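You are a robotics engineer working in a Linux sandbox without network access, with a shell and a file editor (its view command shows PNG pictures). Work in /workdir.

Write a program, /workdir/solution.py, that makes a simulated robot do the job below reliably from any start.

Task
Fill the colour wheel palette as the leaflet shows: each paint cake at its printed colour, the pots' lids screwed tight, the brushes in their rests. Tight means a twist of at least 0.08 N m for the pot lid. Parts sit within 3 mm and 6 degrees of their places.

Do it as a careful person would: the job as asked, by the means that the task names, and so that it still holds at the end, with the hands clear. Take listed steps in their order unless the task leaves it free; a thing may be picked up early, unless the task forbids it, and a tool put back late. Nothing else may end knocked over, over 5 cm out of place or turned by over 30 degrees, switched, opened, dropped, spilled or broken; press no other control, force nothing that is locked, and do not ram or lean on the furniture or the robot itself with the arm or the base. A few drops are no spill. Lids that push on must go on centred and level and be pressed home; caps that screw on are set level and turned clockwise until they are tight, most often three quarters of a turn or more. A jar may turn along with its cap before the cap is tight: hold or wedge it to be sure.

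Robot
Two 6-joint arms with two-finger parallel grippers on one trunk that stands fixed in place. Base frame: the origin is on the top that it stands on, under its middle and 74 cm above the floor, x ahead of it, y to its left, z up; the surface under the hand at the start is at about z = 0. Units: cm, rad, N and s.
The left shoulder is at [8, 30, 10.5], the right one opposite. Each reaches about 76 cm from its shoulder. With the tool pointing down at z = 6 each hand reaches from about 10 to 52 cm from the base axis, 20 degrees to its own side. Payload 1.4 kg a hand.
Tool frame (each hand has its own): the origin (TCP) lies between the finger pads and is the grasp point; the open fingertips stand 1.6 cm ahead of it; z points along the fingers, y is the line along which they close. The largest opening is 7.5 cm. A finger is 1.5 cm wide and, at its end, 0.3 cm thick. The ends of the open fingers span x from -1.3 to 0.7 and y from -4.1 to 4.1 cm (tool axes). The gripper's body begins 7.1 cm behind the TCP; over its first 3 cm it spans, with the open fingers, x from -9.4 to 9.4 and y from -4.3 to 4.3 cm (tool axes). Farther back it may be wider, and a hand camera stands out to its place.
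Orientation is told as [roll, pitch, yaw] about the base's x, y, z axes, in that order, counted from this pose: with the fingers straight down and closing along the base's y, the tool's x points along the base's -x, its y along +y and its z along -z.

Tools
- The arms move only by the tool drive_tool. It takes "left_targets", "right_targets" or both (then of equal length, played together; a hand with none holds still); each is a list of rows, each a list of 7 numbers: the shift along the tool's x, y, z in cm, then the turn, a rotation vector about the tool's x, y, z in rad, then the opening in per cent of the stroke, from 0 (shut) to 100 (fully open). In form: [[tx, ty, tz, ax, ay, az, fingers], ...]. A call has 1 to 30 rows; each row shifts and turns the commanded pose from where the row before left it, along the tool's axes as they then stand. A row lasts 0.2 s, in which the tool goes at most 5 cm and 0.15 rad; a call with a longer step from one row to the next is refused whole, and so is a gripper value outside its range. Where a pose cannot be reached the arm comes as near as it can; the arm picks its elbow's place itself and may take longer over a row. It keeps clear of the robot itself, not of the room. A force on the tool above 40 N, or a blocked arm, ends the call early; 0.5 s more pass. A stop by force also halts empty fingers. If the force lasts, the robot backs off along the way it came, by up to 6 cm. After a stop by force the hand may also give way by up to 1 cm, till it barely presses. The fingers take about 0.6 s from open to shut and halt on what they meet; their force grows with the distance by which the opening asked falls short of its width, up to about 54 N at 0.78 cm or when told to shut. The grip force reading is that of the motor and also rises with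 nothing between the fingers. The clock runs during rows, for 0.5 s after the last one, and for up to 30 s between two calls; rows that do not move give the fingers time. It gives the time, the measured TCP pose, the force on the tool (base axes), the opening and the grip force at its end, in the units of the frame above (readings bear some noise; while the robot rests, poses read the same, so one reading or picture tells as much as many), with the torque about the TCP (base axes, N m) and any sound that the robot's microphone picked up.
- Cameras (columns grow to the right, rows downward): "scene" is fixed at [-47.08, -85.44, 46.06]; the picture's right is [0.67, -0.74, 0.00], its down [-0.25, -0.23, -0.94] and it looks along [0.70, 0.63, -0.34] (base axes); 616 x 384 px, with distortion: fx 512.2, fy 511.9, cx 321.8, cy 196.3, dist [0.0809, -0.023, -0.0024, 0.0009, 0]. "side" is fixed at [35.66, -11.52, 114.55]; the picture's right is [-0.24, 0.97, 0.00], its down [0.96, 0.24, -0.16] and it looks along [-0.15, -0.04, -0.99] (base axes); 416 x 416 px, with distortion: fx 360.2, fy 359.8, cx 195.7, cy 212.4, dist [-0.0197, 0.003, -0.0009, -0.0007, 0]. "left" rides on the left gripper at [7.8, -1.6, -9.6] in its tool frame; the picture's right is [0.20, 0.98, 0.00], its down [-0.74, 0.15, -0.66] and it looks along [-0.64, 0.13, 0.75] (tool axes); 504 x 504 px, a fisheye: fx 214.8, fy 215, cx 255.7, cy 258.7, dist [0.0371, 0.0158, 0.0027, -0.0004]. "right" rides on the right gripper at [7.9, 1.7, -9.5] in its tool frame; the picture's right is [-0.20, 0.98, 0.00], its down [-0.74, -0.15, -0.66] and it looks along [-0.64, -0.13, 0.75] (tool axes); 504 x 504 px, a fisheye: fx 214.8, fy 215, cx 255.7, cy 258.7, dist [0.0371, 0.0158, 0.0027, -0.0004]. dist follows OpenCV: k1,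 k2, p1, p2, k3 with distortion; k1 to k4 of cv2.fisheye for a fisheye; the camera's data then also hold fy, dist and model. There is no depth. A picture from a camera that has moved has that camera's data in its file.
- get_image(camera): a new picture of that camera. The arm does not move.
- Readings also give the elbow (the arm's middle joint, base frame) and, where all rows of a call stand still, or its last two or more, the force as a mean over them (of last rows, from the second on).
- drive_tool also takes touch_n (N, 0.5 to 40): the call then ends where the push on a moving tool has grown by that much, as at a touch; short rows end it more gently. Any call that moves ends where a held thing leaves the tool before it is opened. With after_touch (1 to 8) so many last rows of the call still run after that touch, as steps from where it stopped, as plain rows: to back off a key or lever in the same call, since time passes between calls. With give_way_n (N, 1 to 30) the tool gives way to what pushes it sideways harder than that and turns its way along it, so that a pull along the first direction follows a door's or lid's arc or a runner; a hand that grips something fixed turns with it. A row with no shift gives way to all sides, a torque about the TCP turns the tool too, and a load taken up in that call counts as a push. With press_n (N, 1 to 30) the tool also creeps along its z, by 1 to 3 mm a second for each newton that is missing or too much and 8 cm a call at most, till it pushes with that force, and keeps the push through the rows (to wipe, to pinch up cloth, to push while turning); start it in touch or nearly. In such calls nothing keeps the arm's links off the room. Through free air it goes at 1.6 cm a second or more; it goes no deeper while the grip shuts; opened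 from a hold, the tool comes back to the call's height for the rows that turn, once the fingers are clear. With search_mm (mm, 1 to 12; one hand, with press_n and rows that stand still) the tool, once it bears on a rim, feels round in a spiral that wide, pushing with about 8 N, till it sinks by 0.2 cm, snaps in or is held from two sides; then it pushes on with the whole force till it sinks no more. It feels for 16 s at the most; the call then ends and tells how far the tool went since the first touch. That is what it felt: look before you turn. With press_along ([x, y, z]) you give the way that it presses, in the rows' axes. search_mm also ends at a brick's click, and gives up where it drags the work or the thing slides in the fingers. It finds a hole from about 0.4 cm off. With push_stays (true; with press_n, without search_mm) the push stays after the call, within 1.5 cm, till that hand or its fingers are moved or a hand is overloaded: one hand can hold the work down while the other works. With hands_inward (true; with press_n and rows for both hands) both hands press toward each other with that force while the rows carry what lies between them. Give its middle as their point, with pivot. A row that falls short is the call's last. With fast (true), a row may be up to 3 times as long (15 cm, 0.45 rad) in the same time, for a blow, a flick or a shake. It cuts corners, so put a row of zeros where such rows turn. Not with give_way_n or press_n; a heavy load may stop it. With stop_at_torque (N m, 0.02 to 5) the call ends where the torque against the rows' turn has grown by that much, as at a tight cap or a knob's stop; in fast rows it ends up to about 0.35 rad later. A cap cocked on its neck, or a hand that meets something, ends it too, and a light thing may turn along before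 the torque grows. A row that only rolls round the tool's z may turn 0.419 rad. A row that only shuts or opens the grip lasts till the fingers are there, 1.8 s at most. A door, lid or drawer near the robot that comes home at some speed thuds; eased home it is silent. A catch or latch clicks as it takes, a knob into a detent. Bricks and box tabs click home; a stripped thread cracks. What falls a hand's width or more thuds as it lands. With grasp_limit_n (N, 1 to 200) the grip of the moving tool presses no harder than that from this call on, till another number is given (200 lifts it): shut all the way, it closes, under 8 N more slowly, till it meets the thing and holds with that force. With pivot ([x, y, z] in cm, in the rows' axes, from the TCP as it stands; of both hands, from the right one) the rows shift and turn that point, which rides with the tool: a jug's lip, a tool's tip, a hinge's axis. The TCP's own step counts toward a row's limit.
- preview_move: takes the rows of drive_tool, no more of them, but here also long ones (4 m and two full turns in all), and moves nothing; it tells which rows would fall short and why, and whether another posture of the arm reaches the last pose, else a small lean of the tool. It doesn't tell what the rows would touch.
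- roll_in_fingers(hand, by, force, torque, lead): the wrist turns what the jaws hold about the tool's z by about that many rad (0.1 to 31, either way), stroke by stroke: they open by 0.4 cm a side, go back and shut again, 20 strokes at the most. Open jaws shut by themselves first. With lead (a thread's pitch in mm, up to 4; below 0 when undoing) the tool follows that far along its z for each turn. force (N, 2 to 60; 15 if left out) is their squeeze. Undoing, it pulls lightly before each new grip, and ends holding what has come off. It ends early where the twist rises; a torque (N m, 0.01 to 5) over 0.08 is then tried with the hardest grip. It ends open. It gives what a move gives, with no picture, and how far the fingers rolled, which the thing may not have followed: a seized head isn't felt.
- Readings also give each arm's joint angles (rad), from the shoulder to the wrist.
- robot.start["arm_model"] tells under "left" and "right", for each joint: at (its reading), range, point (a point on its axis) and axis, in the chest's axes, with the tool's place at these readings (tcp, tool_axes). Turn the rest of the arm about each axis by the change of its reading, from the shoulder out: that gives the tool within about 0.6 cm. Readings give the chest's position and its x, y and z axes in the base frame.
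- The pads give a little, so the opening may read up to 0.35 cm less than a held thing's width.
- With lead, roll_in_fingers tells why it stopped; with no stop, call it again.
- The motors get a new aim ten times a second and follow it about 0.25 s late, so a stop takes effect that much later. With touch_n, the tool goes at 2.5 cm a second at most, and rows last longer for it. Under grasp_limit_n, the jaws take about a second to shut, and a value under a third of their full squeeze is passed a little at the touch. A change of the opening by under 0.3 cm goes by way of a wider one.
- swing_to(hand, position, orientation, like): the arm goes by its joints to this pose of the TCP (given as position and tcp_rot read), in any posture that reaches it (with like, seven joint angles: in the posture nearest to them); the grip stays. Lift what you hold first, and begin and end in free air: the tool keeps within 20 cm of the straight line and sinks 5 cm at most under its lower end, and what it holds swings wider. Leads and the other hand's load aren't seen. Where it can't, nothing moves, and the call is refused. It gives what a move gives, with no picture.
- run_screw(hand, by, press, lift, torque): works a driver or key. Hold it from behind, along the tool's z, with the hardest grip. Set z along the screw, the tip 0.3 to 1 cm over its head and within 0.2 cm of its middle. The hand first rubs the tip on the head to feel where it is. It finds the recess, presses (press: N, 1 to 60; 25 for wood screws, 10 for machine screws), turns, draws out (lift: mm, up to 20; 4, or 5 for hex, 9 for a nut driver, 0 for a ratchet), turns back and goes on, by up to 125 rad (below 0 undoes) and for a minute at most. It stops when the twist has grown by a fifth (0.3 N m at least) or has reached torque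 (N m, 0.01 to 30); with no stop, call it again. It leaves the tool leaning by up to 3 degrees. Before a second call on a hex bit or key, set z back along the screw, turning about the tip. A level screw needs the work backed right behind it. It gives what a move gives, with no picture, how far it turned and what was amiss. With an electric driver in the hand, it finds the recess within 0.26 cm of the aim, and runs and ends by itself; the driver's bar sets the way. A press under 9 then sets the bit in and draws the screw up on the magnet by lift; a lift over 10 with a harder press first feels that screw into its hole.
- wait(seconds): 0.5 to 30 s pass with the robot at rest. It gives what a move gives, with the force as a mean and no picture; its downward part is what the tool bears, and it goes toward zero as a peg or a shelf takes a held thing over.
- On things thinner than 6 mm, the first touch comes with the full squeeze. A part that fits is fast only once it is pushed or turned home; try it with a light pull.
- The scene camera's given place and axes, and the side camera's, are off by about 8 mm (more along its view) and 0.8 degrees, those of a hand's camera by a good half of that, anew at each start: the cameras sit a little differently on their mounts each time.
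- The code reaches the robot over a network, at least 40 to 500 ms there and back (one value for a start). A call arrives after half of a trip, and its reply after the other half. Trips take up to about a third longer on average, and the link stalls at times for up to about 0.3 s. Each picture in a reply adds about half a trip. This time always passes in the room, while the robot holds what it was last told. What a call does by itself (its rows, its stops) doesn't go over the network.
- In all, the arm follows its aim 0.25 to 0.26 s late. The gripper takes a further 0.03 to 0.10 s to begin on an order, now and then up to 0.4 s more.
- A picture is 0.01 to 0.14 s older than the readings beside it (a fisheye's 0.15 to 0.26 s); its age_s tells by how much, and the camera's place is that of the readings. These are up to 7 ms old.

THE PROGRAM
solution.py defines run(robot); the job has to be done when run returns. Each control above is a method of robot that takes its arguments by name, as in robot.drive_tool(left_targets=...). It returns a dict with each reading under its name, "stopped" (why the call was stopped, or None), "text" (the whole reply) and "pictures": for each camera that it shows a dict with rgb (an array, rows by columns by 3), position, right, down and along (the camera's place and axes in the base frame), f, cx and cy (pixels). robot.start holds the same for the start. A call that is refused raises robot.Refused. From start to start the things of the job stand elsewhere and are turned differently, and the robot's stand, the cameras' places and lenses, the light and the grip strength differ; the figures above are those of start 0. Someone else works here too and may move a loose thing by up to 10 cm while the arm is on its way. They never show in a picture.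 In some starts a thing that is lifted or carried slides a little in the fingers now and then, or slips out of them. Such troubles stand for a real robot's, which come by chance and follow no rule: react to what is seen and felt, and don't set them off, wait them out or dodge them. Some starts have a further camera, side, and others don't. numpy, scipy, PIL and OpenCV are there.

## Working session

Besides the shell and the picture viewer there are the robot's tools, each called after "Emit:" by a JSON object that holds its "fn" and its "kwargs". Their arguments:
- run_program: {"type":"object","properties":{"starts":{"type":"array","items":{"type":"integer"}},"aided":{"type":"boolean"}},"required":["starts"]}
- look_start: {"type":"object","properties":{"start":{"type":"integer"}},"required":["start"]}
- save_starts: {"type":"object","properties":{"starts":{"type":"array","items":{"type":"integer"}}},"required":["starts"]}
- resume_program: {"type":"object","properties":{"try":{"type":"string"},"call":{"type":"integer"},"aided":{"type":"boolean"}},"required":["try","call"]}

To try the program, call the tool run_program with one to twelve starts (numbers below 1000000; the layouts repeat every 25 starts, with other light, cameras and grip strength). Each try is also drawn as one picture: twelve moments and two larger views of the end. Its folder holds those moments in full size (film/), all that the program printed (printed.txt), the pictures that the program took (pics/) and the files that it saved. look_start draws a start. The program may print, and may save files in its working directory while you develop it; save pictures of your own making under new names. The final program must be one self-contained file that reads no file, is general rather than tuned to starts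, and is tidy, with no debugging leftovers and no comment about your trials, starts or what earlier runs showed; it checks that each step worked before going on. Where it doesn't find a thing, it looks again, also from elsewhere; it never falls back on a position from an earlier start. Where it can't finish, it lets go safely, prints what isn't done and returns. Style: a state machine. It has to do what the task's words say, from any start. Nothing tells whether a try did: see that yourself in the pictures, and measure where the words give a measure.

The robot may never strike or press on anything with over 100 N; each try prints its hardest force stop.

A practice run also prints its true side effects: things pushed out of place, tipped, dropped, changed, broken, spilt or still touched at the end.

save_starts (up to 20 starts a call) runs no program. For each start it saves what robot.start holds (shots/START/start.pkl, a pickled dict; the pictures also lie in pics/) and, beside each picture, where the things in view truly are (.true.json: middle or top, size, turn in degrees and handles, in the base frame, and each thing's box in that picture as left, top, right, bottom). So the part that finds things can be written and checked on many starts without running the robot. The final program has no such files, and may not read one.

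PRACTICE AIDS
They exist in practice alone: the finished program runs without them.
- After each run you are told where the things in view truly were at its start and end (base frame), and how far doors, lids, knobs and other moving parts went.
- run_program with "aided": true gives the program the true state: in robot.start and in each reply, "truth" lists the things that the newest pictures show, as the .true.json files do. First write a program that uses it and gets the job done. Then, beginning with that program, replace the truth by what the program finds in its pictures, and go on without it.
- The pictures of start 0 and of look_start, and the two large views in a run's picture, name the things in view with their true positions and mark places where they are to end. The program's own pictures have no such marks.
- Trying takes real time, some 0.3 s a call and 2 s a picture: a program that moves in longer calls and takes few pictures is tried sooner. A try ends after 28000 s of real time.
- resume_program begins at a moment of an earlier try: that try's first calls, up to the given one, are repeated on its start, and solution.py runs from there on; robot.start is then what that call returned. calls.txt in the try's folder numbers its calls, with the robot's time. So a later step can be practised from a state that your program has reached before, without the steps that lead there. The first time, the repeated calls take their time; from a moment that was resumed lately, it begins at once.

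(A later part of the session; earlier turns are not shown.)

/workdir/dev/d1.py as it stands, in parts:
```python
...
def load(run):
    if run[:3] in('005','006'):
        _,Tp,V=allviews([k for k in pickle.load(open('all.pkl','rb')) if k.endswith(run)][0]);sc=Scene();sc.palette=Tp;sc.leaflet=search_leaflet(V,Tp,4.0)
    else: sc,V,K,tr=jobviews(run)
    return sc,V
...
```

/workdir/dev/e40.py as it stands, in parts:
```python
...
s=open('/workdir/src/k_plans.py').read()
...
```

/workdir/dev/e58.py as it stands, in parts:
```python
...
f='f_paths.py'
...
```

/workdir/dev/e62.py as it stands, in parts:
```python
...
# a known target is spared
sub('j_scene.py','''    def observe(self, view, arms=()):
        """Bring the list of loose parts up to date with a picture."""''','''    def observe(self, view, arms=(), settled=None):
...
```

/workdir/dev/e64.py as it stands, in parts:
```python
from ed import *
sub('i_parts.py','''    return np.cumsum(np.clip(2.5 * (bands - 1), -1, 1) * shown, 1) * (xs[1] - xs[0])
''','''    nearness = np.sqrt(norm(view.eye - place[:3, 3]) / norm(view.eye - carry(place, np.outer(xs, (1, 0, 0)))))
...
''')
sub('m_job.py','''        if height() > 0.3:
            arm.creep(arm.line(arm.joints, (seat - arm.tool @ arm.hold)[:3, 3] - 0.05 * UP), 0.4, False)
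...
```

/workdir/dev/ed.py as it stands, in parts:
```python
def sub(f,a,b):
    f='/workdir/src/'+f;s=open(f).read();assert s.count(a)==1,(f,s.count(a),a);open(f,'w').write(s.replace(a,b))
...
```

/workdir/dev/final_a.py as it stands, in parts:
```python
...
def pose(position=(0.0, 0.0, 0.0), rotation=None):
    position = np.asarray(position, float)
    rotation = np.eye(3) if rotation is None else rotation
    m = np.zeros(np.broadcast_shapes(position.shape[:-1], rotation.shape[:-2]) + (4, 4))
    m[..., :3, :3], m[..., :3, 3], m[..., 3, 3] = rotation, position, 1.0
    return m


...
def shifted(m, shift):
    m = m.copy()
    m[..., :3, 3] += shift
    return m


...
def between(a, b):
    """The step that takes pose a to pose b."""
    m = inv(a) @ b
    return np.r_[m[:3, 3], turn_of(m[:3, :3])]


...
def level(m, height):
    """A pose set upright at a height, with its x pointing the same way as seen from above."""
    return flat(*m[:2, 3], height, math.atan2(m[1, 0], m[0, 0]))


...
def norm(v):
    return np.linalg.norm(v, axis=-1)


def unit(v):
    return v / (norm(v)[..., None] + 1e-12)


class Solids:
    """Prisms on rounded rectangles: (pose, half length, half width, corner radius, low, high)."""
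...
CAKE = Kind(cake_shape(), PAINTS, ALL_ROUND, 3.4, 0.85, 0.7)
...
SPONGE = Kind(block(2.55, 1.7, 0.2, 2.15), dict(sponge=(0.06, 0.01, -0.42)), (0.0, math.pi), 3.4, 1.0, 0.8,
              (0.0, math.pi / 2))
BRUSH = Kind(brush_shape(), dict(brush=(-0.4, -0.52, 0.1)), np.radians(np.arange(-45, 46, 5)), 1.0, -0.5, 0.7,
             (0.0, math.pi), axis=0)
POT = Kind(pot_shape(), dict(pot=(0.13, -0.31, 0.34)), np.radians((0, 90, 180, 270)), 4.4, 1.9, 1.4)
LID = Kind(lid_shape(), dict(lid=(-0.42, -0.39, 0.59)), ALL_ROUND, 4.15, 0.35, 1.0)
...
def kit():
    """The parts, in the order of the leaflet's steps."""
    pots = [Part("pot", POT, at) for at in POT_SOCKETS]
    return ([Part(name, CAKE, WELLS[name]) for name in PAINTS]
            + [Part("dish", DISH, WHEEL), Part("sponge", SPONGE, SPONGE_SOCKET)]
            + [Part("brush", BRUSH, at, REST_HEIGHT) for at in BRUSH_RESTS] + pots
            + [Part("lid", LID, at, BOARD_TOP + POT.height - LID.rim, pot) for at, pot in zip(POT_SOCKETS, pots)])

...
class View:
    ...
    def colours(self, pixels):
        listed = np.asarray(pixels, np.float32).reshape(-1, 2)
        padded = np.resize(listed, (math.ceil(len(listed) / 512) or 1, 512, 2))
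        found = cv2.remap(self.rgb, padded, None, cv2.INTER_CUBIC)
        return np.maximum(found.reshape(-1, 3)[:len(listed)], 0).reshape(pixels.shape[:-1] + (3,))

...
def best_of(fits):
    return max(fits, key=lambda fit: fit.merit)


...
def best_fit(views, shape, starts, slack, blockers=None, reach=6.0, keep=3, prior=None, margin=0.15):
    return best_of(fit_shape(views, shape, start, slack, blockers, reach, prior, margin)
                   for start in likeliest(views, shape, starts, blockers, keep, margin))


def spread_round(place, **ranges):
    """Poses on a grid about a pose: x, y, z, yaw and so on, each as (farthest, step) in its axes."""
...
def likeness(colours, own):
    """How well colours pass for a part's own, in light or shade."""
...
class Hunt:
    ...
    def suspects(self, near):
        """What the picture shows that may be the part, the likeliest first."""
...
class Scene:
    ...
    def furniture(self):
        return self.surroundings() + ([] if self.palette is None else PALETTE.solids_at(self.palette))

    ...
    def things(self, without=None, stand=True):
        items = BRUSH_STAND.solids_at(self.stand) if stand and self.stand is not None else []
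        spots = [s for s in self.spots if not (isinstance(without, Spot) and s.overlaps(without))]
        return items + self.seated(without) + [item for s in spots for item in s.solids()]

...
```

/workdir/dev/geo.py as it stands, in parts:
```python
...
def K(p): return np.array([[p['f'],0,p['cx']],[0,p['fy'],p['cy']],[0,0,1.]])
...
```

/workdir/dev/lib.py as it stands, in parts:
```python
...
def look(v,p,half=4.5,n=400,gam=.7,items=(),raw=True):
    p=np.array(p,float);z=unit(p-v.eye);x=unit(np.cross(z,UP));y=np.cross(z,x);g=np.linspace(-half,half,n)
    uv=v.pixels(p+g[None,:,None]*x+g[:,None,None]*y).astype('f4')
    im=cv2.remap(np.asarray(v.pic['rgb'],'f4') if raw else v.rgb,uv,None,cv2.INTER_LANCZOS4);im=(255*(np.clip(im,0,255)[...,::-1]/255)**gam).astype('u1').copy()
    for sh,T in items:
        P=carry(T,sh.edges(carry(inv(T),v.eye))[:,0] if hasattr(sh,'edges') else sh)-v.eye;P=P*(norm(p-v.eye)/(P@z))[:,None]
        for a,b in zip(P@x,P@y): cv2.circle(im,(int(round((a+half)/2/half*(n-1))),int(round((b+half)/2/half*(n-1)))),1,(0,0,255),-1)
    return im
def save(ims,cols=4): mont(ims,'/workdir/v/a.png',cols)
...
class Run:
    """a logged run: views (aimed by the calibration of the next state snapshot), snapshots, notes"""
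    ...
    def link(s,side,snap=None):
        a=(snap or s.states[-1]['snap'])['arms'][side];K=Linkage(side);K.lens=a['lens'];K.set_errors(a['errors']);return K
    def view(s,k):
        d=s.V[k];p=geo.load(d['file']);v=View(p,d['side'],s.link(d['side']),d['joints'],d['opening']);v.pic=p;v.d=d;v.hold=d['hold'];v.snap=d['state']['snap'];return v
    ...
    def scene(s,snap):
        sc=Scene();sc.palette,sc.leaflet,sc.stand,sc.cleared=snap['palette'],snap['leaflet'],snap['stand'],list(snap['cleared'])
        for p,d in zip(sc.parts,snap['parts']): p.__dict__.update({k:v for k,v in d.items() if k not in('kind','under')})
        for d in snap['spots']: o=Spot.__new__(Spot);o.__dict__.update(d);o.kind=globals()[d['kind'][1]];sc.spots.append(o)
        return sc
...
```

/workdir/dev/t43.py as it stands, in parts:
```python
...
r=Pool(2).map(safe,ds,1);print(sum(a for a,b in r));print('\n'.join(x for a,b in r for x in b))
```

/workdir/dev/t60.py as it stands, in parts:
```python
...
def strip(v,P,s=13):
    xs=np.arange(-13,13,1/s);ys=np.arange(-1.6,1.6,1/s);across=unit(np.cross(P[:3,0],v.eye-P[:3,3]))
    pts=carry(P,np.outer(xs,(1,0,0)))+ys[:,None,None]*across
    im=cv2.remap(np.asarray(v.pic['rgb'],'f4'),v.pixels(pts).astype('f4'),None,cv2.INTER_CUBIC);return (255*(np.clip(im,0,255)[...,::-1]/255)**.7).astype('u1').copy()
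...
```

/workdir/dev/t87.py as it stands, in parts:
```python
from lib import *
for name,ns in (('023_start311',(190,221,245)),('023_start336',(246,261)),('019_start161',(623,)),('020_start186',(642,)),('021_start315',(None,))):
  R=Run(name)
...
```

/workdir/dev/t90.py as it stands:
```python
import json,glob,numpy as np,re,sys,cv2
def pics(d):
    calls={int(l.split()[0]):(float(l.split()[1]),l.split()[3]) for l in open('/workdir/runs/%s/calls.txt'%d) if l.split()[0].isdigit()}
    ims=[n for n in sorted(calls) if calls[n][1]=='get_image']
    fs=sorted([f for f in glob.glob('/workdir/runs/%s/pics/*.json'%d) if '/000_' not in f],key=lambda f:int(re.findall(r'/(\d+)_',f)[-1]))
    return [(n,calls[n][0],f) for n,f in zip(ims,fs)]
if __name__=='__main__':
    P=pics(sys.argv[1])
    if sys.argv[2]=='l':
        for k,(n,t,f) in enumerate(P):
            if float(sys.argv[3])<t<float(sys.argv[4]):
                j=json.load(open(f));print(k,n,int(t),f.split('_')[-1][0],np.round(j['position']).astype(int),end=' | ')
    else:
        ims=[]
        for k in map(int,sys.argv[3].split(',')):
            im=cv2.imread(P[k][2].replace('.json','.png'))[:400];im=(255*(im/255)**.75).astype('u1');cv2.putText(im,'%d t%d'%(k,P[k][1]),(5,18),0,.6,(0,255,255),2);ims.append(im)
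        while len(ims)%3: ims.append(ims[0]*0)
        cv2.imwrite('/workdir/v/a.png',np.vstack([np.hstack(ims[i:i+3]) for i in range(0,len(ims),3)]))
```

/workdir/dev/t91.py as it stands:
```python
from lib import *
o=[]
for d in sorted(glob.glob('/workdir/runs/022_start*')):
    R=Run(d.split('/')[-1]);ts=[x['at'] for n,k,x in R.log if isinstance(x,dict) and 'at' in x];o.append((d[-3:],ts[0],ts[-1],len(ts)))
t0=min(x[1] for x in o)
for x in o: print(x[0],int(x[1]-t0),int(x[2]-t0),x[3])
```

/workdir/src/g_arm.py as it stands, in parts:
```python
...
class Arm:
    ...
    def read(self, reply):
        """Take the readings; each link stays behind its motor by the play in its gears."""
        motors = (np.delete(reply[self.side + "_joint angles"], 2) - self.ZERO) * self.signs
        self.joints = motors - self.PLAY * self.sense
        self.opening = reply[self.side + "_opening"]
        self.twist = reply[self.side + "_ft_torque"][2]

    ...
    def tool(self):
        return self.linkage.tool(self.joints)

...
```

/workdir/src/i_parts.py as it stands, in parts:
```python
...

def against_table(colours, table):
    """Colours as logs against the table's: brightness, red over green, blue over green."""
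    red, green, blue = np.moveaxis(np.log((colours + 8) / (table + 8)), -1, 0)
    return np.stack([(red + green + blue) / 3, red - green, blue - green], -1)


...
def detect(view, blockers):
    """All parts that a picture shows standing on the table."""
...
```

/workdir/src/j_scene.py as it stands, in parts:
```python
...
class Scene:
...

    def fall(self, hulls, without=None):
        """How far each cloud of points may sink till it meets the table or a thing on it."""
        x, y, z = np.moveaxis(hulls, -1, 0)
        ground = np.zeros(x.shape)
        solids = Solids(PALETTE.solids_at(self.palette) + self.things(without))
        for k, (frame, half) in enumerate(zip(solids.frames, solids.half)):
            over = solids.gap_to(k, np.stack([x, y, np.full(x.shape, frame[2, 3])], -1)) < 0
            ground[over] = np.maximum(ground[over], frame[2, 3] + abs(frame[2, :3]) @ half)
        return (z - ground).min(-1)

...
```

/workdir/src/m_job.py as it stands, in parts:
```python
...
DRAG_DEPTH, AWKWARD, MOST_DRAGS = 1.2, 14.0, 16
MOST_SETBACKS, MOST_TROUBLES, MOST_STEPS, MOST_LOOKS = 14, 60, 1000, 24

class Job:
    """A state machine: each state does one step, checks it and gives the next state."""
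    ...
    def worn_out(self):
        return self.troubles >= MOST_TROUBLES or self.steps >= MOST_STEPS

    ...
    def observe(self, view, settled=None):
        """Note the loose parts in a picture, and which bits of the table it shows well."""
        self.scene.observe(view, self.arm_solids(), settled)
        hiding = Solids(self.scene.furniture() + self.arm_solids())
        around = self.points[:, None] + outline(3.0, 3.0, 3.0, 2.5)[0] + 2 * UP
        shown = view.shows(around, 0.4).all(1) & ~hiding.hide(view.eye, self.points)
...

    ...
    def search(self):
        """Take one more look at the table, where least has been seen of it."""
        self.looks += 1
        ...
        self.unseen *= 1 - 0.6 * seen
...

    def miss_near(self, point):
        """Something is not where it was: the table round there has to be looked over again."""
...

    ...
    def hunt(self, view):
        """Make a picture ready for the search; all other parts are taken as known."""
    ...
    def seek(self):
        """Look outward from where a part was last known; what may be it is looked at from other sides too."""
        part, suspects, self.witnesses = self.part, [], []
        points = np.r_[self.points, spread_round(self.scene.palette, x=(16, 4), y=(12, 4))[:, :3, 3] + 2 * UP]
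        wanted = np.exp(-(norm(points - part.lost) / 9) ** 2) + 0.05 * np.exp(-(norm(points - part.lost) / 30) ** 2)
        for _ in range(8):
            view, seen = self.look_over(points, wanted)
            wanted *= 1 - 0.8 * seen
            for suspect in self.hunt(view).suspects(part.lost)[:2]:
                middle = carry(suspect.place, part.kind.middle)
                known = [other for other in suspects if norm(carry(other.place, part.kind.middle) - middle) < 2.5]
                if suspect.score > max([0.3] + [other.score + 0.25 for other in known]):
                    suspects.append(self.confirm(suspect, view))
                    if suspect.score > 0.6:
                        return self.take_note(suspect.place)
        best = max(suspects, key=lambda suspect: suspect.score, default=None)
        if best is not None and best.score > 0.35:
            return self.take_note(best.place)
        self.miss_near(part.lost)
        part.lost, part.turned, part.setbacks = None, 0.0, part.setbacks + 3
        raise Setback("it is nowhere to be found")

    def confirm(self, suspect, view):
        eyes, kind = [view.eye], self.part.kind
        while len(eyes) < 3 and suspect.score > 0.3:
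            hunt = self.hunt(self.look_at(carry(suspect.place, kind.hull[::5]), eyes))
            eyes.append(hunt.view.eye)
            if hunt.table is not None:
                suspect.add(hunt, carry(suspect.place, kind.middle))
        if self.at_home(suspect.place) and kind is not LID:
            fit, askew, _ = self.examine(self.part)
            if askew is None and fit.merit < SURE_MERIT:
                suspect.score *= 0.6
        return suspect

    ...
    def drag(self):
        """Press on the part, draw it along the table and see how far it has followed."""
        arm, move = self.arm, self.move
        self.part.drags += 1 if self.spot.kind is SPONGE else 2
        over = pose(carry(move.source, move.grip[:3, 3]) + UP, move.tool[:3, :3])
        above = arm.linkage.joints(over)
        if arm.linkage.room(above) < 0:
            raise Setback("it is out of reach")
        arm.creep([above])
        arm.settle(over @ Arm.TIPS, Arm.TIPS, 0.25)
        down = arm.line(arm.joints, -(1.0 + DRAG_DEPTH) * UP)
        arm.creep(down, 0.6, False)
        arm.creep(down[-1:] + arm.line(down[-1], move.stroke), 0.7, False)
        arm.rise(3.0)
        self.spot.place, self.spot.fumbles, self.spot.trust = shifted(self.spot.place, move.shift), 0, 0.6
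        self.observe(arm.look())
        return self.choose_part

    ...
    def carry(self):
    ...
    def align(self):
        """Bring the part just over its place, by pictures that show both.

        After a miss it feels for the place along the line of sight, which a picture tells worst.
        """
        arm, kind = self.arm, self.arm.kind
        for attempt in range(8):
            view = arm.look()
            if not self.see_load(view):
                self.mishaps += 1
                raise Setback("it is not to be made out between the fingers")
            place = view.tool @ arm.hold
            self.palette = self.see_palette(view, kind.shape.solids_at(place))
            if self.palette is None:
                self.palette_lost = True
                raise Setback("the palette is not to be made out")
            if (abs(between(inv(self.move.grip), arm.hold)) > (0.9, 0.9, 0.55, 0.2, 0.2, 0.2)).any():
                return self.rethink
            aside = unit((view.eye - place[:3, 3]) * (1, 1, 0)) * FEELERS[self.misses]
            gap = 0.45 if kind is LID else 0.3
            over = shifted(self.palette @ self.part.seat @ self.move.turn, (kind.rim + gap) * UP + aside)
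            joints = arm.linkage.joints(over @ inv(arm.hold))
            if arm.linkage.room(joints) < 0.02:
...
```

```bash
cd /workdir/dev; sed -i 's/R.log/R.L/' t91.py; timeout 100 python t91.py; sed -n 60,100p lib.py; grep -n "def best_fit" -A22 ../src/d_vision.py; grep -n "def spread_round" -A12 ../src/*.py; grep -n "class Fit" -A18 ../src/d_vision.py; grep -nE "drag|reach|search|settle" ../runs/024_start327/trace.txt | sed -n 1,60p | cut -c1-150 | grep -vE settle
```

```text
302 27 2285 739
303 65 1738 581
305 4 1848 629
306 4 1920 569
307 32 1740 604
309 60 1928 676
311 4 5555 1692
312 64 1748 594
316 63 1946 643
320 28 2017 723
340 0 1833 639
352 31 2335 751
        fs=[f for f in sorted(glob.glob(s.dir+'/pics/*.png'),key=lambda f:int(f.split('/')[-1].split('_')[0])) if '/000_' not in f];s.states=[kw for n,kw,r in L if n=='state'];s.notes=[kw for n,kw,r in L if n=='note']
        s.V=[];st=None;last=None;s.calls={r['n']:(n,kw,r) for n,kw,r in L if r and 'n' in r};s.fs=fs
        for n,kw,r in L:
            if n=='state': st=kw
            if n=='get_image': last=r
            if n=='view': s.V.append(dict(kw,state=st,file=fs[len(s.V)],truth=last.get('truth',[]),t=last.get('time_s')))
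        s.byn={v['n']:k for k,v in enumerate(s.V)}
    def link(s,side,snap=None):
        a=(snap or s.states[-1]['snap'])['arms'][side];K=Linkage(side);K.lens=a['lens'];K.set_errors(a['errors']);return K
    def view(s,k):
        d=s.V[k];p=geo.load(d['file']);v=View(p,d['side'],s.link(d['side']),d['joints'],d['opening']);v.pic=p;v.d=d;v.hold=d['hold'];v.snap=d['state']['snap'];return v
    def at(s,n): return s.view(s.byn[n])
    def scene(s,snap):
        sc=Scene();sc.palette,sc.leaflet,sc.stand,sc.cleared=snap['palette'],snap['leaflet'],snap['stand'],list(snap['cleared'])
        for p,d in zip(sc.parts,snap['parts']): p.__dict__.update({k:v for k,v in d.items() if k not in('kind','under')})
        for d in snap['spots']: o=Spot.__new__(Spot);o.__dict__.update(d);o.kind=globals()[d['kind'][1]];sc.spots.append(o)
        return sc
def after(R,n):
    "the snapshot of the first state that begins after call n"
    return next(s['snap'] for s in R.states if s['n']>=n)
def closeup(R,n,half=5,overlay=True,size=500,slack=None):
    v=R.at(n);sn=v.snap;sc=R.scene(sn);p=sc.parts[sn['part']];items=[]
    f=follow_palette(v,sc.palette,Solids(sc.seated()+([] if v.hold is None else p.kind.shape.solids_at(v.tool@v.hold))));P=f.place if f else sc.palette
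    nx=after(R,n)['arms'][v.side]
    T=v.tool@nx['hold'] if v.hold is not None else P@p.seat@sn['move']['turn']
    if v.hold is not None: T=fit_shape(v,p.kind.shape,T,slack or [.2,.2,.2,.03,.03,.03]).place
    if overlay: items=[(PALETTE,P),(p.kind.shape,T)]
    im=look(v,carry(T,p.kind.middle),half,size,items=items);cv2.putText(im,'%d %s'%(n,p.name),(5,18),0,.6,(0,255,255),2);return im
def events(run,pat):
    "call numbers of trace lines that match"
    return [int(l.split()[0]) for l in open(glob.glob('/workdir/runs/'+run+'*')[0]+'/trace.txt') if re.search(pat,l)]
TN=dict(dish='mixing dish',pot='water pot')
def truepal(tr):
    t=next((t for t in tr if 'palette' in t['name']),None)
    return None if t is None else flat(*t['centre'][:2],0,math.radians(t['yaw']))
def truepart(tr,name,near):
    c=[t for t in tr if t['name']==TN.get(name,name+' paint cake')]
    return min(c,key=lambda t:norm(np.array(t['centre'])-near)) if c else None
def inserts(R):
    "(view index, snapshot at insert, went in?)"
    out=[]
197:def best_fit(views, shape, starts, slack, blockers=None, reach=6.0, keep=3, prior=None, margin=0.15):
198-    return best_of(fit_shape(views, shape, start, slack, blockers, reach, prior, margin)
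199-                   for start in likeliest(views, shape, starts, blockers, keep, margin))
200-
201-
202-def spread_round(place, **ranges):
203-    """Poses on a grid about a pose: x, y, z, yaw and so on, each as (farthest, step) in its axes."""
204-    axes = []
205-    for name in ("x", "y", "z", "roll", "pitch", "yaw"):
206-        farthest, step = ranges.get(name, (0, 1))
207-        axes.append(step * np.arange(-round(farthest / step), round(farthest / step) + 1))
208-    grid = np.array(list(itertools.product(*axes)), float)
209-    return place @ pose(grid[:, :3], turn(grid[:, 3:]))
210-
../src/d_vision.py:202:def spread_round(place, **ranges):
../src/d_vision.py-203-    """Poses on a grid about a pose: x, y, z, yaw and so on, each as (farthest, step) in its axes."""
../src/d_vision.py-204-    axes = []
../src/d_vision.py-205-    for name in ("x", "y", "z", "roll", "pitch", "yaw"):
../src/d_vision.py-206-        farthest, step = ranges.get(name, (0, 1))
../src/d_vision.py-207-        axes.append(step * np.arange(-round(farthest / step), round(farthest / step) + 1))
../src/d_vision.py-208-    grid = np.array(list(itertools.product(*axes)), float)
../src/d_vision.py-209-    return place @ pose(grid[:, :3], turn(grid[:, 3:]))
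../src/d_vision.py-210-
69:class Fit:
70-    """A pose found in a picture, with the share and number of its edges that the picture bears out.
71-
72-    merit also tells how strong and how near these edges are, and how likely the pose was.
73-    """
74-
75-    def __init__(self, place, share=0.0, count=0.0, merit=0.0):
76-        self.place, self.share, self.count, self.merit = place, share, count, merit
77-
78-    @property
79-    def evidence(self):
80-        """What speaks for the pose less what speaks against it, to compare poses that show other edges."""
81-        shown = self.count / (self.share + 1e-6)
82-        return self.merit * (shown + 5) - 0.33 * shown
83-
84-
85-def best_of(fits):
86-    return max(fits, key=lambda fit: fit.merit)
87-
7:37 52 search None left
9:40 69 search None left
11:43 74 search None left
13:48 85 search None right
15:51 90    drag sponge right 11.0 [-2.079 -1.389  0.   ] [ 0.923 -0.092 -0.375] [ 80.355 -37.466   1.075]
16:51 90 reach sponge right
17:54 96 drag sponge right
20:60 106    drag sponge right 9.8 [-1.057 -0.706  0.   ] [ 0.922 -0.101 -0.375] [ 81.635 -38.339   1.075]
21:60 106 reach sponge right
22:63 110 drag sponge right
25:70 122    drag sponge right 4.3 [-2.079 -1.389  0.   ] [ 0.916 -0.141 -0.375] [ 78.193 -41.15    1.075]
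26:70 122 reach sponge right
30:74 128 search None right
32:77 132    drag sponge right 9.3 [-2.079 -1.389  0.   ] [ 0.884 -0.108 -0.454] [ 77.672 -38.747   1.075]
33:77 132 reach sponge right
34:80 138 drag sponge right
37:87 149 search None right
39:90 154 search None right
41:93 161 search None right
43:96 168 search None right
45:99 175 search None right
47:102 182 search None right
49:105 190 search None right
51:108 196 search None right
53:111 202 search None right
55:114 208 search None right
57:117 214 search None right
59:122 222 search None left
61:125 228 search None left
63:128 234 search None left
65:131 240 search None left
67:136 248 search None right
69:139 253 search None right
71:142 259 search None right
73:146 271 search None right
76:150 286 reach pot right
103:184 329 reach pot right
121:204 358 reach lid right
147:261 459 reach lid right
```

```bash
cd /workdir; grep -n "time_s\|def take_in\|def read\|self.twist" src/*.py; sed -n 1,60p src/g_arm.py; cd dev; cat > e1.py <<'E'
from ed import *
sub('i_parts.py','''def against_table(colours, table):''','''def fit_dragged(view, kind, place, stroke, blockers):
    """Fit a part that has followed any share of a stroke along the table, and may have turned."""
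    ranges = dict(x=(1.2, 0.3), y=(1.2, 0.3), z=(0.5, 0.5), yaw=(0.0 if kind.round else 0.6, 0.15))
    starts = [spread_round(shifted(place, share * stroke), **ranges) for share in (0.0, 0.25, 0.5, 0.75, 1.0)]
    slack = [0.5, 0.5, 0.5, 0.01, 0.01, 0.001 if kind.round else 0.2]
    return best_of(best_fit(view, kind.shape, some, slack, blockers, 4.0, 2) for some in starts)


def against_table(colours, table):''')
sub('m_job.py','''        self.spot.place, self.spot.fumbles, self.spot.trust = shifted(self.spot.place, move.shift), 0, 0.6
        self.observe(arm.look())
        return self.choose_part''','''        view = arm.look()
        fit = fit_dragged(view, spot.kind, move.source, move.stroke, Solids(self.scene.things(spot)))
        spot.place = level(fit.place, spot.place[2, 3]) if fit.share > 0.5 else shifted(spot.place, move.shift)
        spot.fumbles, spot.trust = 0, 2.5 if fit.share > 0.5 else 0.6
        self.observe(view, spot if fit.share > 0.5 else None)
        if spot not in self.scene.spots:
            self.miss_near(spot.middle)
        return self.choose_part''')
sub('m_job.py','''        arm, move = self.arm, self.move
        self.part.drags += 1 if self.spot.kind is SPONGE else 2''','''        arm, move, spot = self.arm, self.move, self.spot
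        self.part.drags += 1 if spot.kind is SPONGE else 2''')
E
python e1.py; cat > t92.py <<'E'
from lib import *
import multiprocessing as mp
def one(a):
    name,k=a;R=Run(name);s=[s for s in R.states if s['name']=='drag'][k];sn=s['snap']
    V=[k for k,v in enumerate(R.V) if v['n']>s['n']];v=R.view(V[0]);sc=R.scene(sn);spot=sc.spots[sn['spot_i']];m=sn['move']
    t=time.time();f=fit_dragged(v,spot.kind,m['source'],m['stroke'],Solids(sc.things(spot)));t=time.time()-t
    d=[x.middle for x in detect(v,Solids(sc.furniture())) if x.kind is spot.kind]
    im=look(v,carry(f.place,spot.kind.middle),5,300,items=[(spot.kind.shape,f.place)]);cv2.putText(im,'%s %d'%(name,k),(5,18),0,.5,(0,255,255),1)
    return '%s %d from %s stroke %s to %s yaw %.2f share %.2f n %d  %.1fs det %s'%(name,k,m['source'][:3,3].round(1),m['stroke'][:2].round(1),f.place[:3,3].round(1),between(m['source'],f.place)[5],f.share,f.count,t,np.round(d,1)),im
A=[('024_start327',k) for k in range(8)]+[(n,0) for n in ('024_start311','024_start361','024_start386')]+[('023_start336',0)]
ims=[]
with mp.Pool(2) as P:
    for l,im in P.imap(one,A): print(l,flush=True);ims.append(im)
save(ims,4)
P_=kit()
for p in P_:
    print(p.name,[(q.name,round(float(likeness(np.array(q.kind.colours[q.name]),p.kind.colours[p.name])),2)) for q in P_ if q is not p and likeness(np.array(q.kind.colours[q.name]),p.kind.colours[p.name])>0.03])
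E
timeout 300 python t92.py
```

```text
src/c_models.py:127:        self.twist = 0.5 if self.round else 2.5
src/g_arm.py:26:    def read(self, reply):
src/g_arm.py:31:        self.twist = reply[self.side + "_ft_torque"][2]


# ------------------------------------------------------------------ moving an arm

class Arm:
    """Drives one arm by its joints, leading each by as much as its friction holds it back."""

    FRICTION = np.array([0.005, 0.0144, 0.014, 0.011, 0.012, 0.010])
    LEANING_FRICTION = np.array([0.0, 0.014, 0.0, 0.0, 0.0, 0.0])
    PLAY = np.array([0.0022, 0.0003, 0.0003, 0.0012, 0.0014, 0.0012])
    SCATTER = np.array([0.0016, 0.004, 0.003, 0.0024, 0.0026, 0.0022])
    ZERO = np.array([0, 0, 0, 0, math.pi / 2, 0])
    TIPS = flat(0, 0, FINGER_END)

    def __init__(self, robot, side):
        self.robot, self.side = robot, side
        self.nominal, self.linkage = Linkage(side), Linkage(side)
        self.signs = np.where([1, 0, 0, 0, 1, 1], SIDES[side], 1)
        self.fingers = 100.0
        self.kind = self.hold = self.width = None
        self.sense, self.lessons = np.zeros(6), np.zeros((2, 6))
        self.leads = np.array([-self.FRICTION, self.FRICTION])
        self.read(robot.start)
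        self.aim, self.adrift, self.calibrated, self.trail = self.joints, True, False, []

    def read(self, reply):
        """Take the readings; each link stays behind its motor by the play in its gears."""
        motors = (np.delete(reply[self.side + "_joint angles"], 2) - self.ZERO) * self.signs
        self.joints = motors - self.PLAY * self.sense
        self.opening = reply[self.side + "_opening"]
        self.twist = reply[self.side + "_ft_torque"][2]

    @property
    def tool(self):
        return self.linkage.tool(self.joints)

    def body(self):
        load = None if self.kind is None else carry(self.hold, self.kind.hull)
        return Body(self.linkage, max(self.opening, self.fingers * FULL_OPENING / 100), load)

    def look(self):
        picture = self.robot.get_image(camera=self.side)["pictures"][self.side]
        return View(picture, self.side, self.linkage, self.joints, self.opening)

    def rows_to(self, aim, pace, ramp=1):
        """Rows that take the command along the joints' straight way to a new aim, easing in and out."""
        poses = self.nominal.tool(np.linspace(self.aim, aim, 9))
        steps = np.array([between(a, b) for a, b in zip(poses, poses[1:])])
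        length = 8 * max(norm(steps[:, :3]).max() / pace, norm(steps[:, 3:]).max() / 0.14)
        speeds = np.ones(1) / ramp
        while speeds.sum() < length:
            count = np.arange(1, len(speeds) + 2)
            speeds = np.minimum(np.minimum(count, count[::-1]) / ramp, 1)
        shares = np.r_[0, speeds.cumsum() / speeds.sum()]
        poses = self.nominal.tool(self.aim + np.outer(shares, aim - self.aim))
        self.aim = aim
        return [[*map(float, between(a, b)), self.fingers] for a, b in zip(poses, poses[1:])]

    def still(self, count=1):
        return [[0.0] * 6 + [self.fingers]] * count
024_start327 0 from [ 80.  -37.5   0.9] stroke [-4.2 -2.8] to [ 79.2 -38.2   0.8] yaw 0.01 share 0.90 n 81  0.6s det [[ 81.6 -38.3   1.1]]
024_start327 1 from [ 81.4 -38.8  -0.4] stroke [-2.1 -1.4] to [ 79.5 -38.9   0.1] yaw -0.00 share 0.66 n 54  0.6s det [[ 78.2 -41.1   1.1]]
024_start327 2 from [ 77.4 -38.5   0.8] stroke [-4.2 -2.8] to [ 76.6 -39.5   0.8] yaw -0.02 share 0.94 n 85  0.6s det []
024_start327 3 from [ 76.3 -39.1   0.9] stroke [-4.2 -2.8] to [ 75.6 -39.9   0.7] yaw 0.03 share 0.91 n 76  0.6s det []
024_start327 4 from [ 75.4 -39.7   0.7] stroke [-4.2 -2.8] to [ 74.5 -40.6   0.7] yaw 0.02 share 0.92 n 83  0.6s det [[ 75.9 -40.3   1.1]]
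024_start327 5 from [ 74.4 -40.4   0.7] stroke [-5.  0.] to [ 73.5 -40.3   0.8] yaw 0.01 share 0.93 n 84  0.7s det []
024_start327 6 from [ 73.3 -40.3   0.6] stroke [-4.9 -1. ] to [ 72.7 -40.7   0.6] yaw -0.06 share 0.93 n 84  0.6s det []
024_start327 7 from [ 72.4 -40.4   0.6] stroke [-4.9 -1. ] to [ 69.5 -40.7   0.7] yaw -0.02 share 0.88 n 79  0.6s det []
024_start311 0 from [ 76.7 -32.3   0.5] stroke [-6.7 -4.4] to [ 70.9 -36.5   0.4] yaw 0.00 share 0.93 n 65  0.1s det [[ 70.9 -36.5   0.8]]
024_start361 0 from [ 76.6 -32.5   0.3] stroke [-6.7 -4.4] to [ 71.  -36.1   0.5] yaw -0.00 share 0.94 n 66  0.1s det [[ 71.  -36.1   0.8]]
024_start386 0 from [ 76.6 -32.5   0.6] stroke [-6.7 -4.4] to [ 70.7 -35.3   0.5] yaw 0.00 share 0.93 n 64  0.1s det [[ 70.7 -35.4   0.8]]
023_start336 0 from [ 76.7 -32.5   0.5] stroke [-6.7 -4.4] to [ 74.3 -33.7   0.5] yaw -0.00 share 0.93 n 62  0.1s det []
pink [('red', 0.07), ('purple', 0.08), ('brown', 0.05)]
red [('pink', 0.05), ('brown', 0.09)]
orange [('brown', 0.11), ('sponge', 0.19)]
yellow [('orange', 0.07), ('sponge', 0.38)]
green [('brush', 0.18), ('brush', 0.18)]
teal [('green', 0.03), ('grey', 0.04), ('black', 0.04), ('brush', 0.56), ('brush', 0.56), ('pot', 0.14), ('pot', 0.14), ('lid', 0.09), ('lid', 0.09)]
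blue [('grey', 0.19), ('black', 0.2), ('dish', 0.05), ('brush', 0.05), ('brush', 0.05), ('pot', 0.3), ('pot', 0.3), ('lid', 0.93), ('lid', 0.93)]
purple [('pink', 0.08), ('grey', 0.07), ('black', 0.08), ('pot', 0.03), ('pot', 0.03), ('lid', 0.04), ('lid', 0.04)]
grey [('black', 0.93), ('white', 0.48), ('dish', 0.99), ('pot', 0.69), ('pot', 0.69), ('lid', 0.07), ('lid', 0.07)]
brown []
black [('grey', 0.15), ('lid', 0.07), ('lid', 0.07)]
white [('grey', 0.99), ('dish', 1.0), ('pot', 0.74), ('pot', 0.74), ('lid', 0.03), ('lid', 0.03)]
dish [('grey', 0.99), ('black', 0.3), ('white', 1.0), ('pot', 0.42), ('pot', 0.42)]
sponge [('brown', 0.05)]
brush [('grey', 0.2), ('black', 0.17), ('dish', 0.1), ('brush', 1.0), ('pot', 0.16), ('pot', 0.16)]
brush [('grey', 0.2), ('black', 0.17), ('dish', 0.1), ('brush', 1.0), ('pot', 0.16), ('pot', 0.16)]
pot [('grey', 0.89), ('black', 0.5), ('white', 0.81), ('dish', 0.83), ('brush', 0.12), ('brush', 0.12), ('pot', 1.0), ('lid', 0.63), ('lid', 0.63)]
pot [('grey', 0.89), ('black', 0.5), ('white', 0.81), ('dish', 0.83), ('brush', 0.12), ('brush', 0.12), ('pot', 1.0), ('lid', 0.63), ('lid', 0.63)]
lid [('blue', 0.62), ('grey', 0.58), ('black', 0.61), ('dish', 0.13), ('brush', 0.11), ('brush', 0.11), ('pot', 0.55), ('pot', 0.55), ('lid', 1.0)]
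lid [('blue', 0.62), ('grey', 0.58), ('black', 0.61), ('dish', 0.13), ('brush', 0.11), ('brush', 0.11), ('pot', 0.55), ('pot', 0.55), ('lid', 1.0)]
```

View /workdir/v/a.png

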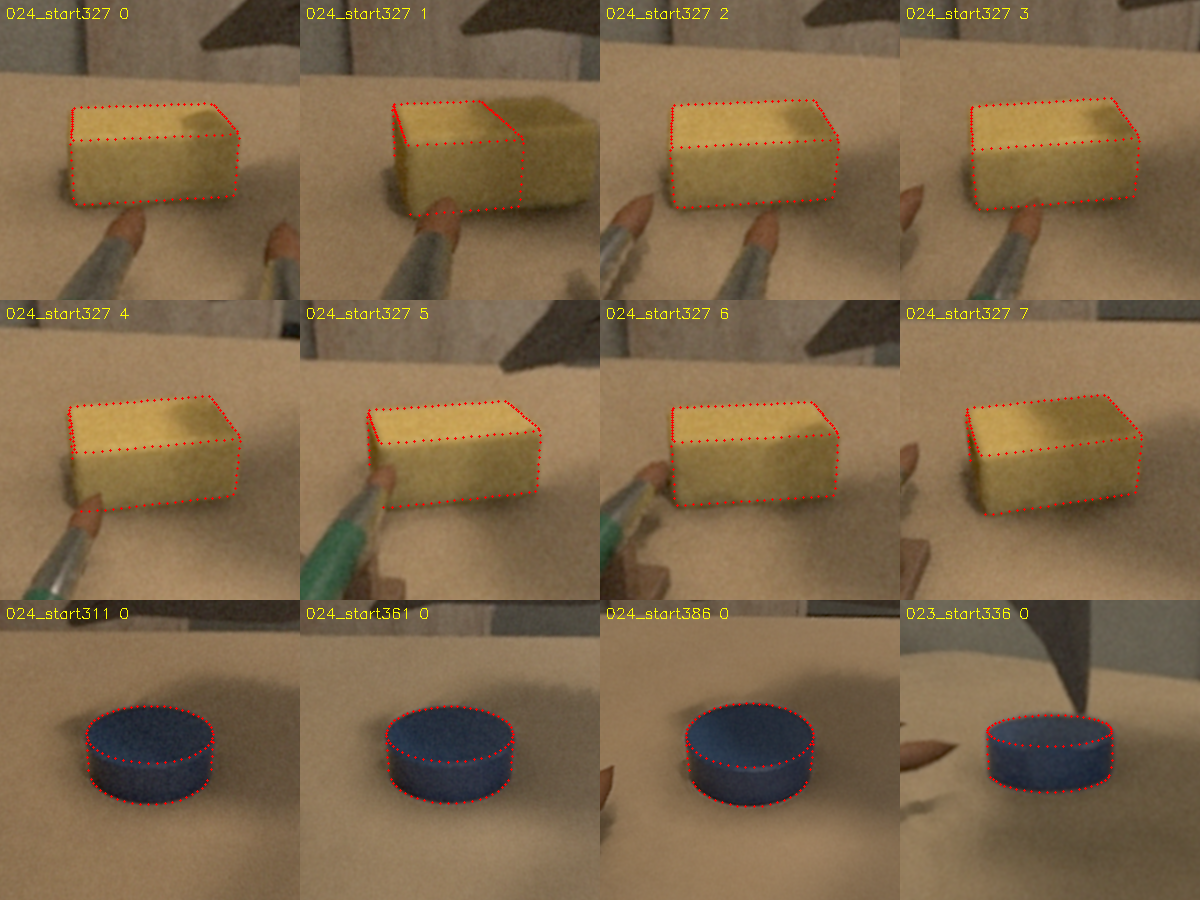

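```bash
cd /workdir; python dev/t90.py 025_start202 l 1240 1500; python dev/t90.py 025_start202 v 148,149,150,151,152,153; cp v/a.png v/b.png; grep -n "colours\b" src/c_models.py | head; sed -n 120,173p src/c_models.py
```

```text
149 720 1248 r [ 49 -12  17] | 150 734 1273 l [34 -1 13] | 151 743 1286 l [34  0 11] | 152 754 1306 r [ 36 -13  13] | 153 758 1311 r [ 35 -17  18] | 154 761 1319 r [58 -8 19] | 155 764 1323 r [38 -8 24] | 156 767 1333 r [32  0 21] | 157 770 1345 r [ 49 -22  22] | 158 773 1351 r [ 46 -35  23] | 159 776 1357 r [25 16 22] | 160 779 1364 r [ 23 -21  24] | 161 782 1373 r [15 -2 16] | 162 785 1379 r [38  0 17] | 163 788 1384 r [37  4 21] | 164 791 1391 r [ 49 -22  23] | 165 794 1397 r [52 -6 20] | 166 798 1403 r [34 -3 25] | 167 801 1408 r [ 49 -22  23] | 168 804 1413 r [28  0 20] | 169 807 1417 r [28 14 20] | 170 810 1423 r [ 53 -21  17] | 171 813 1429 r [17 -5 21] | 172 816 1436 r [ -1 -33  20] | 173 820 1445 r [57 -8 19] | 174 823 1450 r [ 57 -41  19] | 175 826 1457 r [  4 -47  20] | 176 831 1465 l [22 31 20] | 177 834 1471 l [44  6 23] | 178 837 1476 l [35  0 25] | 179 842 1496 r [ 48 -24  17] | 118:    """A kind of part: its shape and colours, the turns that leave it as it is, and how it is held.
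123:    def __init__(self, shape, colours, turns, width, tips, rim, ways=(0.0,), axis=2):
124:        self.shape, self.colours, self.width, self.tips, self.rim, self.ways = shape, colours, width, tips, rim, ways
    tips is the height of the fingertips on it; rim is how deep it sinks into its place.
    """

    def __init__(self, shape, colours, turns, width, tips, rim, ways=(0.0,), axis=2):
        self.shape, self.colours, self.width, self.tips, self.rim, self.ways = shape, colours, width, tips, rim, ways
        self.turns = pose(rotation=about(axis, turns))
        self.round = axis == 2 and len(turns) > 4
        self.twist = 0.5 if self.round else 2.5
        frame, a, b, corner, low, high = shape.solids[0]
        ring = outline(a, b, corner, 0.9)[0]
        levels = np.linspace(low, high, max(2, round((high - low) / 1.5)))
        self.hull = carry(frame, np.concatenate([ring + z * UP for z in levels]))
        self.middle = self.hull.mean(0)
        self.height = max([0.0] + list(shape.lines[:, 0, 2]))
        self.floor, self.usual = (0.0, 0.0) if axis == 2 else (width / 2, STAND_HEIGHT)

    def grip(self, pitch, way):
        """The tool's pose in the part's frame, with the fingers' lowest corner at its set height."""
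        corner = FINGER_FRONT * abs(math.sin(pitch))
        fingers = pose((min(0.45 * math.tan(pitch), 0.6), 0, self.tips + corner), about(1, -pitch) @ TOOL_DOWN)
        return flat(0, 0, 0, way) @ fingers @ flat(0, 0, -FINGER_END)


# Colours are told against the table's, as logs: brightness, red over green, blue over green.
PAINTS = dict(pink=(0.02, 0.73, 0.72), red=(-0.45, 1.0, 0.22), orange=(-0.21, 0.51, -0.52), yellow=(0.0, 0.01, -1.08),
              green=(-0.47, -0.89, -0.44), teal=(-0.27, -1.1, 0.29), blue=(-0.35, -0.48, 0.95),
              purple=(-0.29, 0.26, 0.99), grey=(-0.04, -0.15, 0.27), brown=(-0.57, 0.21, 0.01),
              black=(-0.83, -0.14, 0.28), white=(0.56, -0.16, 0.26))
ALL_ROUND = np.radians(np.arange(0, 360, 10))
CAKE = Kind(cake_shape(), PAINTS, ALL_ROUND, 3.4, 0.85, 0.7)
DISH = Kind(dish_shape(), dict(dish=(0.25, -0.13, 0.2)), ALL_ROUND, 5.4, 0.9, 0.7)
SPONGE = Kind(block(2.55, 1.7, 0.2, 2.15), dict(sponge=(0.06, 0.01, -0.42)), (0.0, math.pi), 3.4, 1.0, 0.8,
              (0.0, math.pi / 2))
BRUSH = Kind(brush_shape(), dict(brush=(-0.4, -0.52, 0.1)), np.radians(np.arange(-45, 46, 5)), 1.0, -0.5, 0.7,
             (0.0, math.pi), axis=0)
POT = Kind(pot_shape(), dict(pot=(0.13, -0.31, 0.34)), np.radians((0, 90, 180, 270)), 4.4, 1.9, 1.4)
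LID = Kind(lid_shape(), dict(lid=(-0.42, -0.39, 0.59)), ALL_ROUND, 4.15, 0.35, 1.0)


class Part:
    """A part of the kit, with its place in the palette's frame; lost tells where one that fell was last known."""

    def __init__(self, name, kind, at, height=BOARD_TOP, under=None):
        self.name, self.kind, self.seat, self.under = name, kind, flat(*at, height), under
        self.seated, self.lost, self.setbacks, self.drags, self.turned = False, None, 0, 0, 0.0


def kit():
    """The parts, in the order of the leaflet's steps."""
    pots = [Part("pot", POT, at) for at in POT_SOCKETS]
    return ([Part(name, CAKE, WELLS[name]) for name in PAINTS]
            + [Part("dish", DISH, WHEEL), Part("sponge", SPONGE, SPONGE_SOCKET)]
            + [Part("brush", BRUSH, at, REST_HEIGHT) for at in BRUSH_RESTS] + pots
            + [Part("lid", LID, at, BOARD_TOP + POT.height - LID.rim, pot) for at, pot in zip(POT_SOCKETS, pots)])
```

View /workdir/v/b.png

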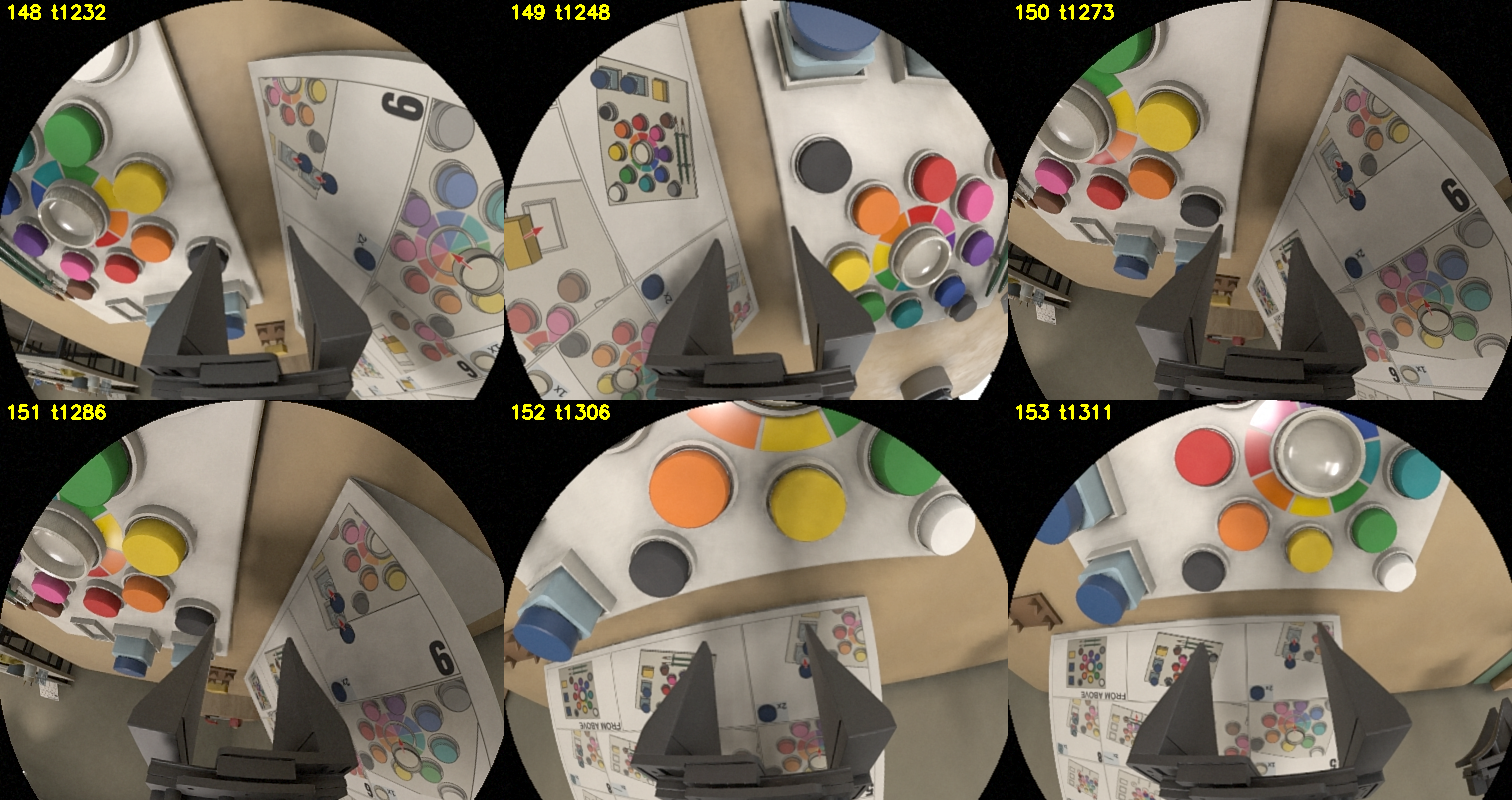

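```bash
cd /workdir/dev; cat > e2.py <<'E'
from ed import *
sub('j_scene.py','''    def fall(self, hulls, without=None):''','''    def mistaken(self, part, eye, point):
        """Whether what looks like a lost part lies in line with a seated one of much the same colour."""
        for other in self.parts:
            solid = other.kind in (CAKE, SPONGE, LID) or other.kind is part.kind is POT
            a, b = np.array([one.kind.colours[one.name] for one in (part, other)])
            if other.seated and solid and part.kind is not BRUSH and max(likeness(a, b), likeness(b, a)) > 0.1:
                if norm(np.cross(carry(self.palette @ other.seat, other.kind.middle) - eye, unit(point - eye))) < 1.4:
                    return True
        return False

    def fall(self, hulls, without=None):''')
sub('m_job.py','''            for suspect in self.hunt(view).suspects(part.lost)[:2]:
                middle = carry(suspect.place, part.kind.middle)
''','''            hunt = self.hunt(view)
            for suspect in [suspect for suspect in hunt.suspects(part.lost) if not self.mistaken(suspect, hunt)][:2]:
                middle = carry(suspect.place, part.kind.middle)
''')
sub('m_job.py','''    def confirm(self, suspect, view):
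        eyes, kind = [view.eye], self.part.kind
''','''    def mistaken(self, suspect, hunt):
        """Whether a suspect lies in line with a seated part of much the same colour."""
        part, eye = self.part, hunt.view.eye
        sight = unit(carry(suspect.place, part.kind.middle) - eye)
        for other in self.scene.parts:
            solid = other.kind in (CAKE, SPONGE, LID) or other.kind is part.kind is POT
            a, b = np.array([one.kind.colours[one.name] for one in (part, other)])
            if other.seated and solid and part.kind is not BRUSH and max(likeness(a, b), likeness(b, a)) > 0.1:
                if norm(np.cross(carry(self.scene.palette @ other.seat, other.kind.middle) - eye, sight)) < 1.4:
                    return True
        return False

    def confirm(self, suspect, view):
        eyes, kind = [view.eye], self.part.kind
''')
s=open('/workdir/src/j_scene.py').read();i=s.index('    def mistaken');j=s.index('    def fall(');open('/workdir/src/j_scene.py','w').write(s[:i]+s[j:])
sub('g_arm.py','''        self.twist = reply[self.side + "_ft_torque"][2]
''','''        self.twist, self.time = reply[self.side + "_ft_torque"][2], reply["time_s"]
''')
sub('m_job.py','MOST_SETBACKS, MOST_TROUBLES, MOST_STEPS, MOST_LOOKS = 14, 60, 1000, 24','MOST_SETBACKS, MOST_TROUBLES, MOST_STEPS, MOST_LOOKS, MOST_SECONDS = 14, 60, 1000, 24, 2200')
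sub('m_job.py','return self.troubles >= MOST_TROUBLES or self.steps >= MOST_STEPS','return self.troubles >= MOST_TROUBLES or self.steps >= MOST_STEPS or self.arm.time >= MOST_SECONDS')
E
python e2.py; grep -n "self.read(" ../src/*.py; grep -n time_s mock.py; python - <<'E'
import pickle
d=pickle.load(open(__import__('glob').glob('/workdir/shots/*/start.pkl')[0],'rb'));print(d['time_s'])
E
for f in ../runs/02[0-2]_*/trace.txt ../runs/01[6-9]_*/trace.txt; do echo $(basename $(dirname $f)) $(tail -1 $f | cut -d' ' -f1,2) $(grep -c found $f) $(grep -c "is filled" $(dirname $f)/printed.txt); done | awk '$3>1300' ; cat > t93.py <<'E'
from lib import *
class S: pass
for d in sorted(glob.glob('/workdir/runs/01[5-9]_*')+glob.glob('/workdir/runs/02[0-4]_*')):
    try:
        if 'found' not in open(d+'/trace.txt').read(): continue
        R=Run(d.split('/')[-1])
    except Exception as e: continue
    F=[l for l in open(d+'/trace.txt') if '   found' in l]
    for l in F:
        n=int(l.split()[0]);st=[s for s in R.states if s['name']=='seek' and s['n']<=n][-1];sc=R.scene(st['snap']);part=sc.parts[st['snap']['part']]
        m=np.array([float(x) for x in re.search(r'\[(.*?)\]',l).group(1).split()])
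        J=Job.__new__(Job);J.scene,J.part=sc,part;s=S();s.place=pose(m-part.kind.middle);r=[]
        for k,v in enumerate(R.V):
            if v['state'] is st:
                h=S();h.view=S();K=R.link(v['side']);h.view.eye=(K.tool(v['joints'])@K.mount)[:3,3];r.append(int(J.mistaken(s,h)))
        if any(r): print(d[-12:],l.strip()[:130],r)
        else: print('.',end='')
E
timeout 400 python t93.py
```

```text
../src/g_arm.py:23:        self.read(robot.start)
../src/g_arm.py:65:            self.read(reply)
../src/g_arm.py:81:        self.read(reply)
0.0
020_start177 872 1356 1 0
020_start184 754 1428 0 1
020_start195 936 1454 0 1
021_start327 900 1543 1 1
022_start302 737 1372 0 1
022_start311 1690 3707 8 0
022_start352 749 1454 0 1
016_start100 990 1495 0 0
016_start101 1001 1534 0 0
016_start102 922 1684 0 0
016_start103 943 1571 0 1
016_start104 997 1512 0 0
016_start105 1419 2145 0 0
016_start107 966 1513 0 1
016_start108 1089 1605 0 1
016_start111 1155 2068 0 0
016_start119 930 1545 0 1
016_start120 1905 2618 0 0
017_start131 1077 1696 0 0
019_start155 824 1956 11 0
019_start159 743 1383 7 0
019_start170 1968 2778 6 0
..............................................022_start311 1155 2250    found lid [ 46.864 -16.918   6.738] tilt 2  [] [1, 1, 1, 1, 1, 1, 1, 1, 1, 1, 1, 1]
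.......
```

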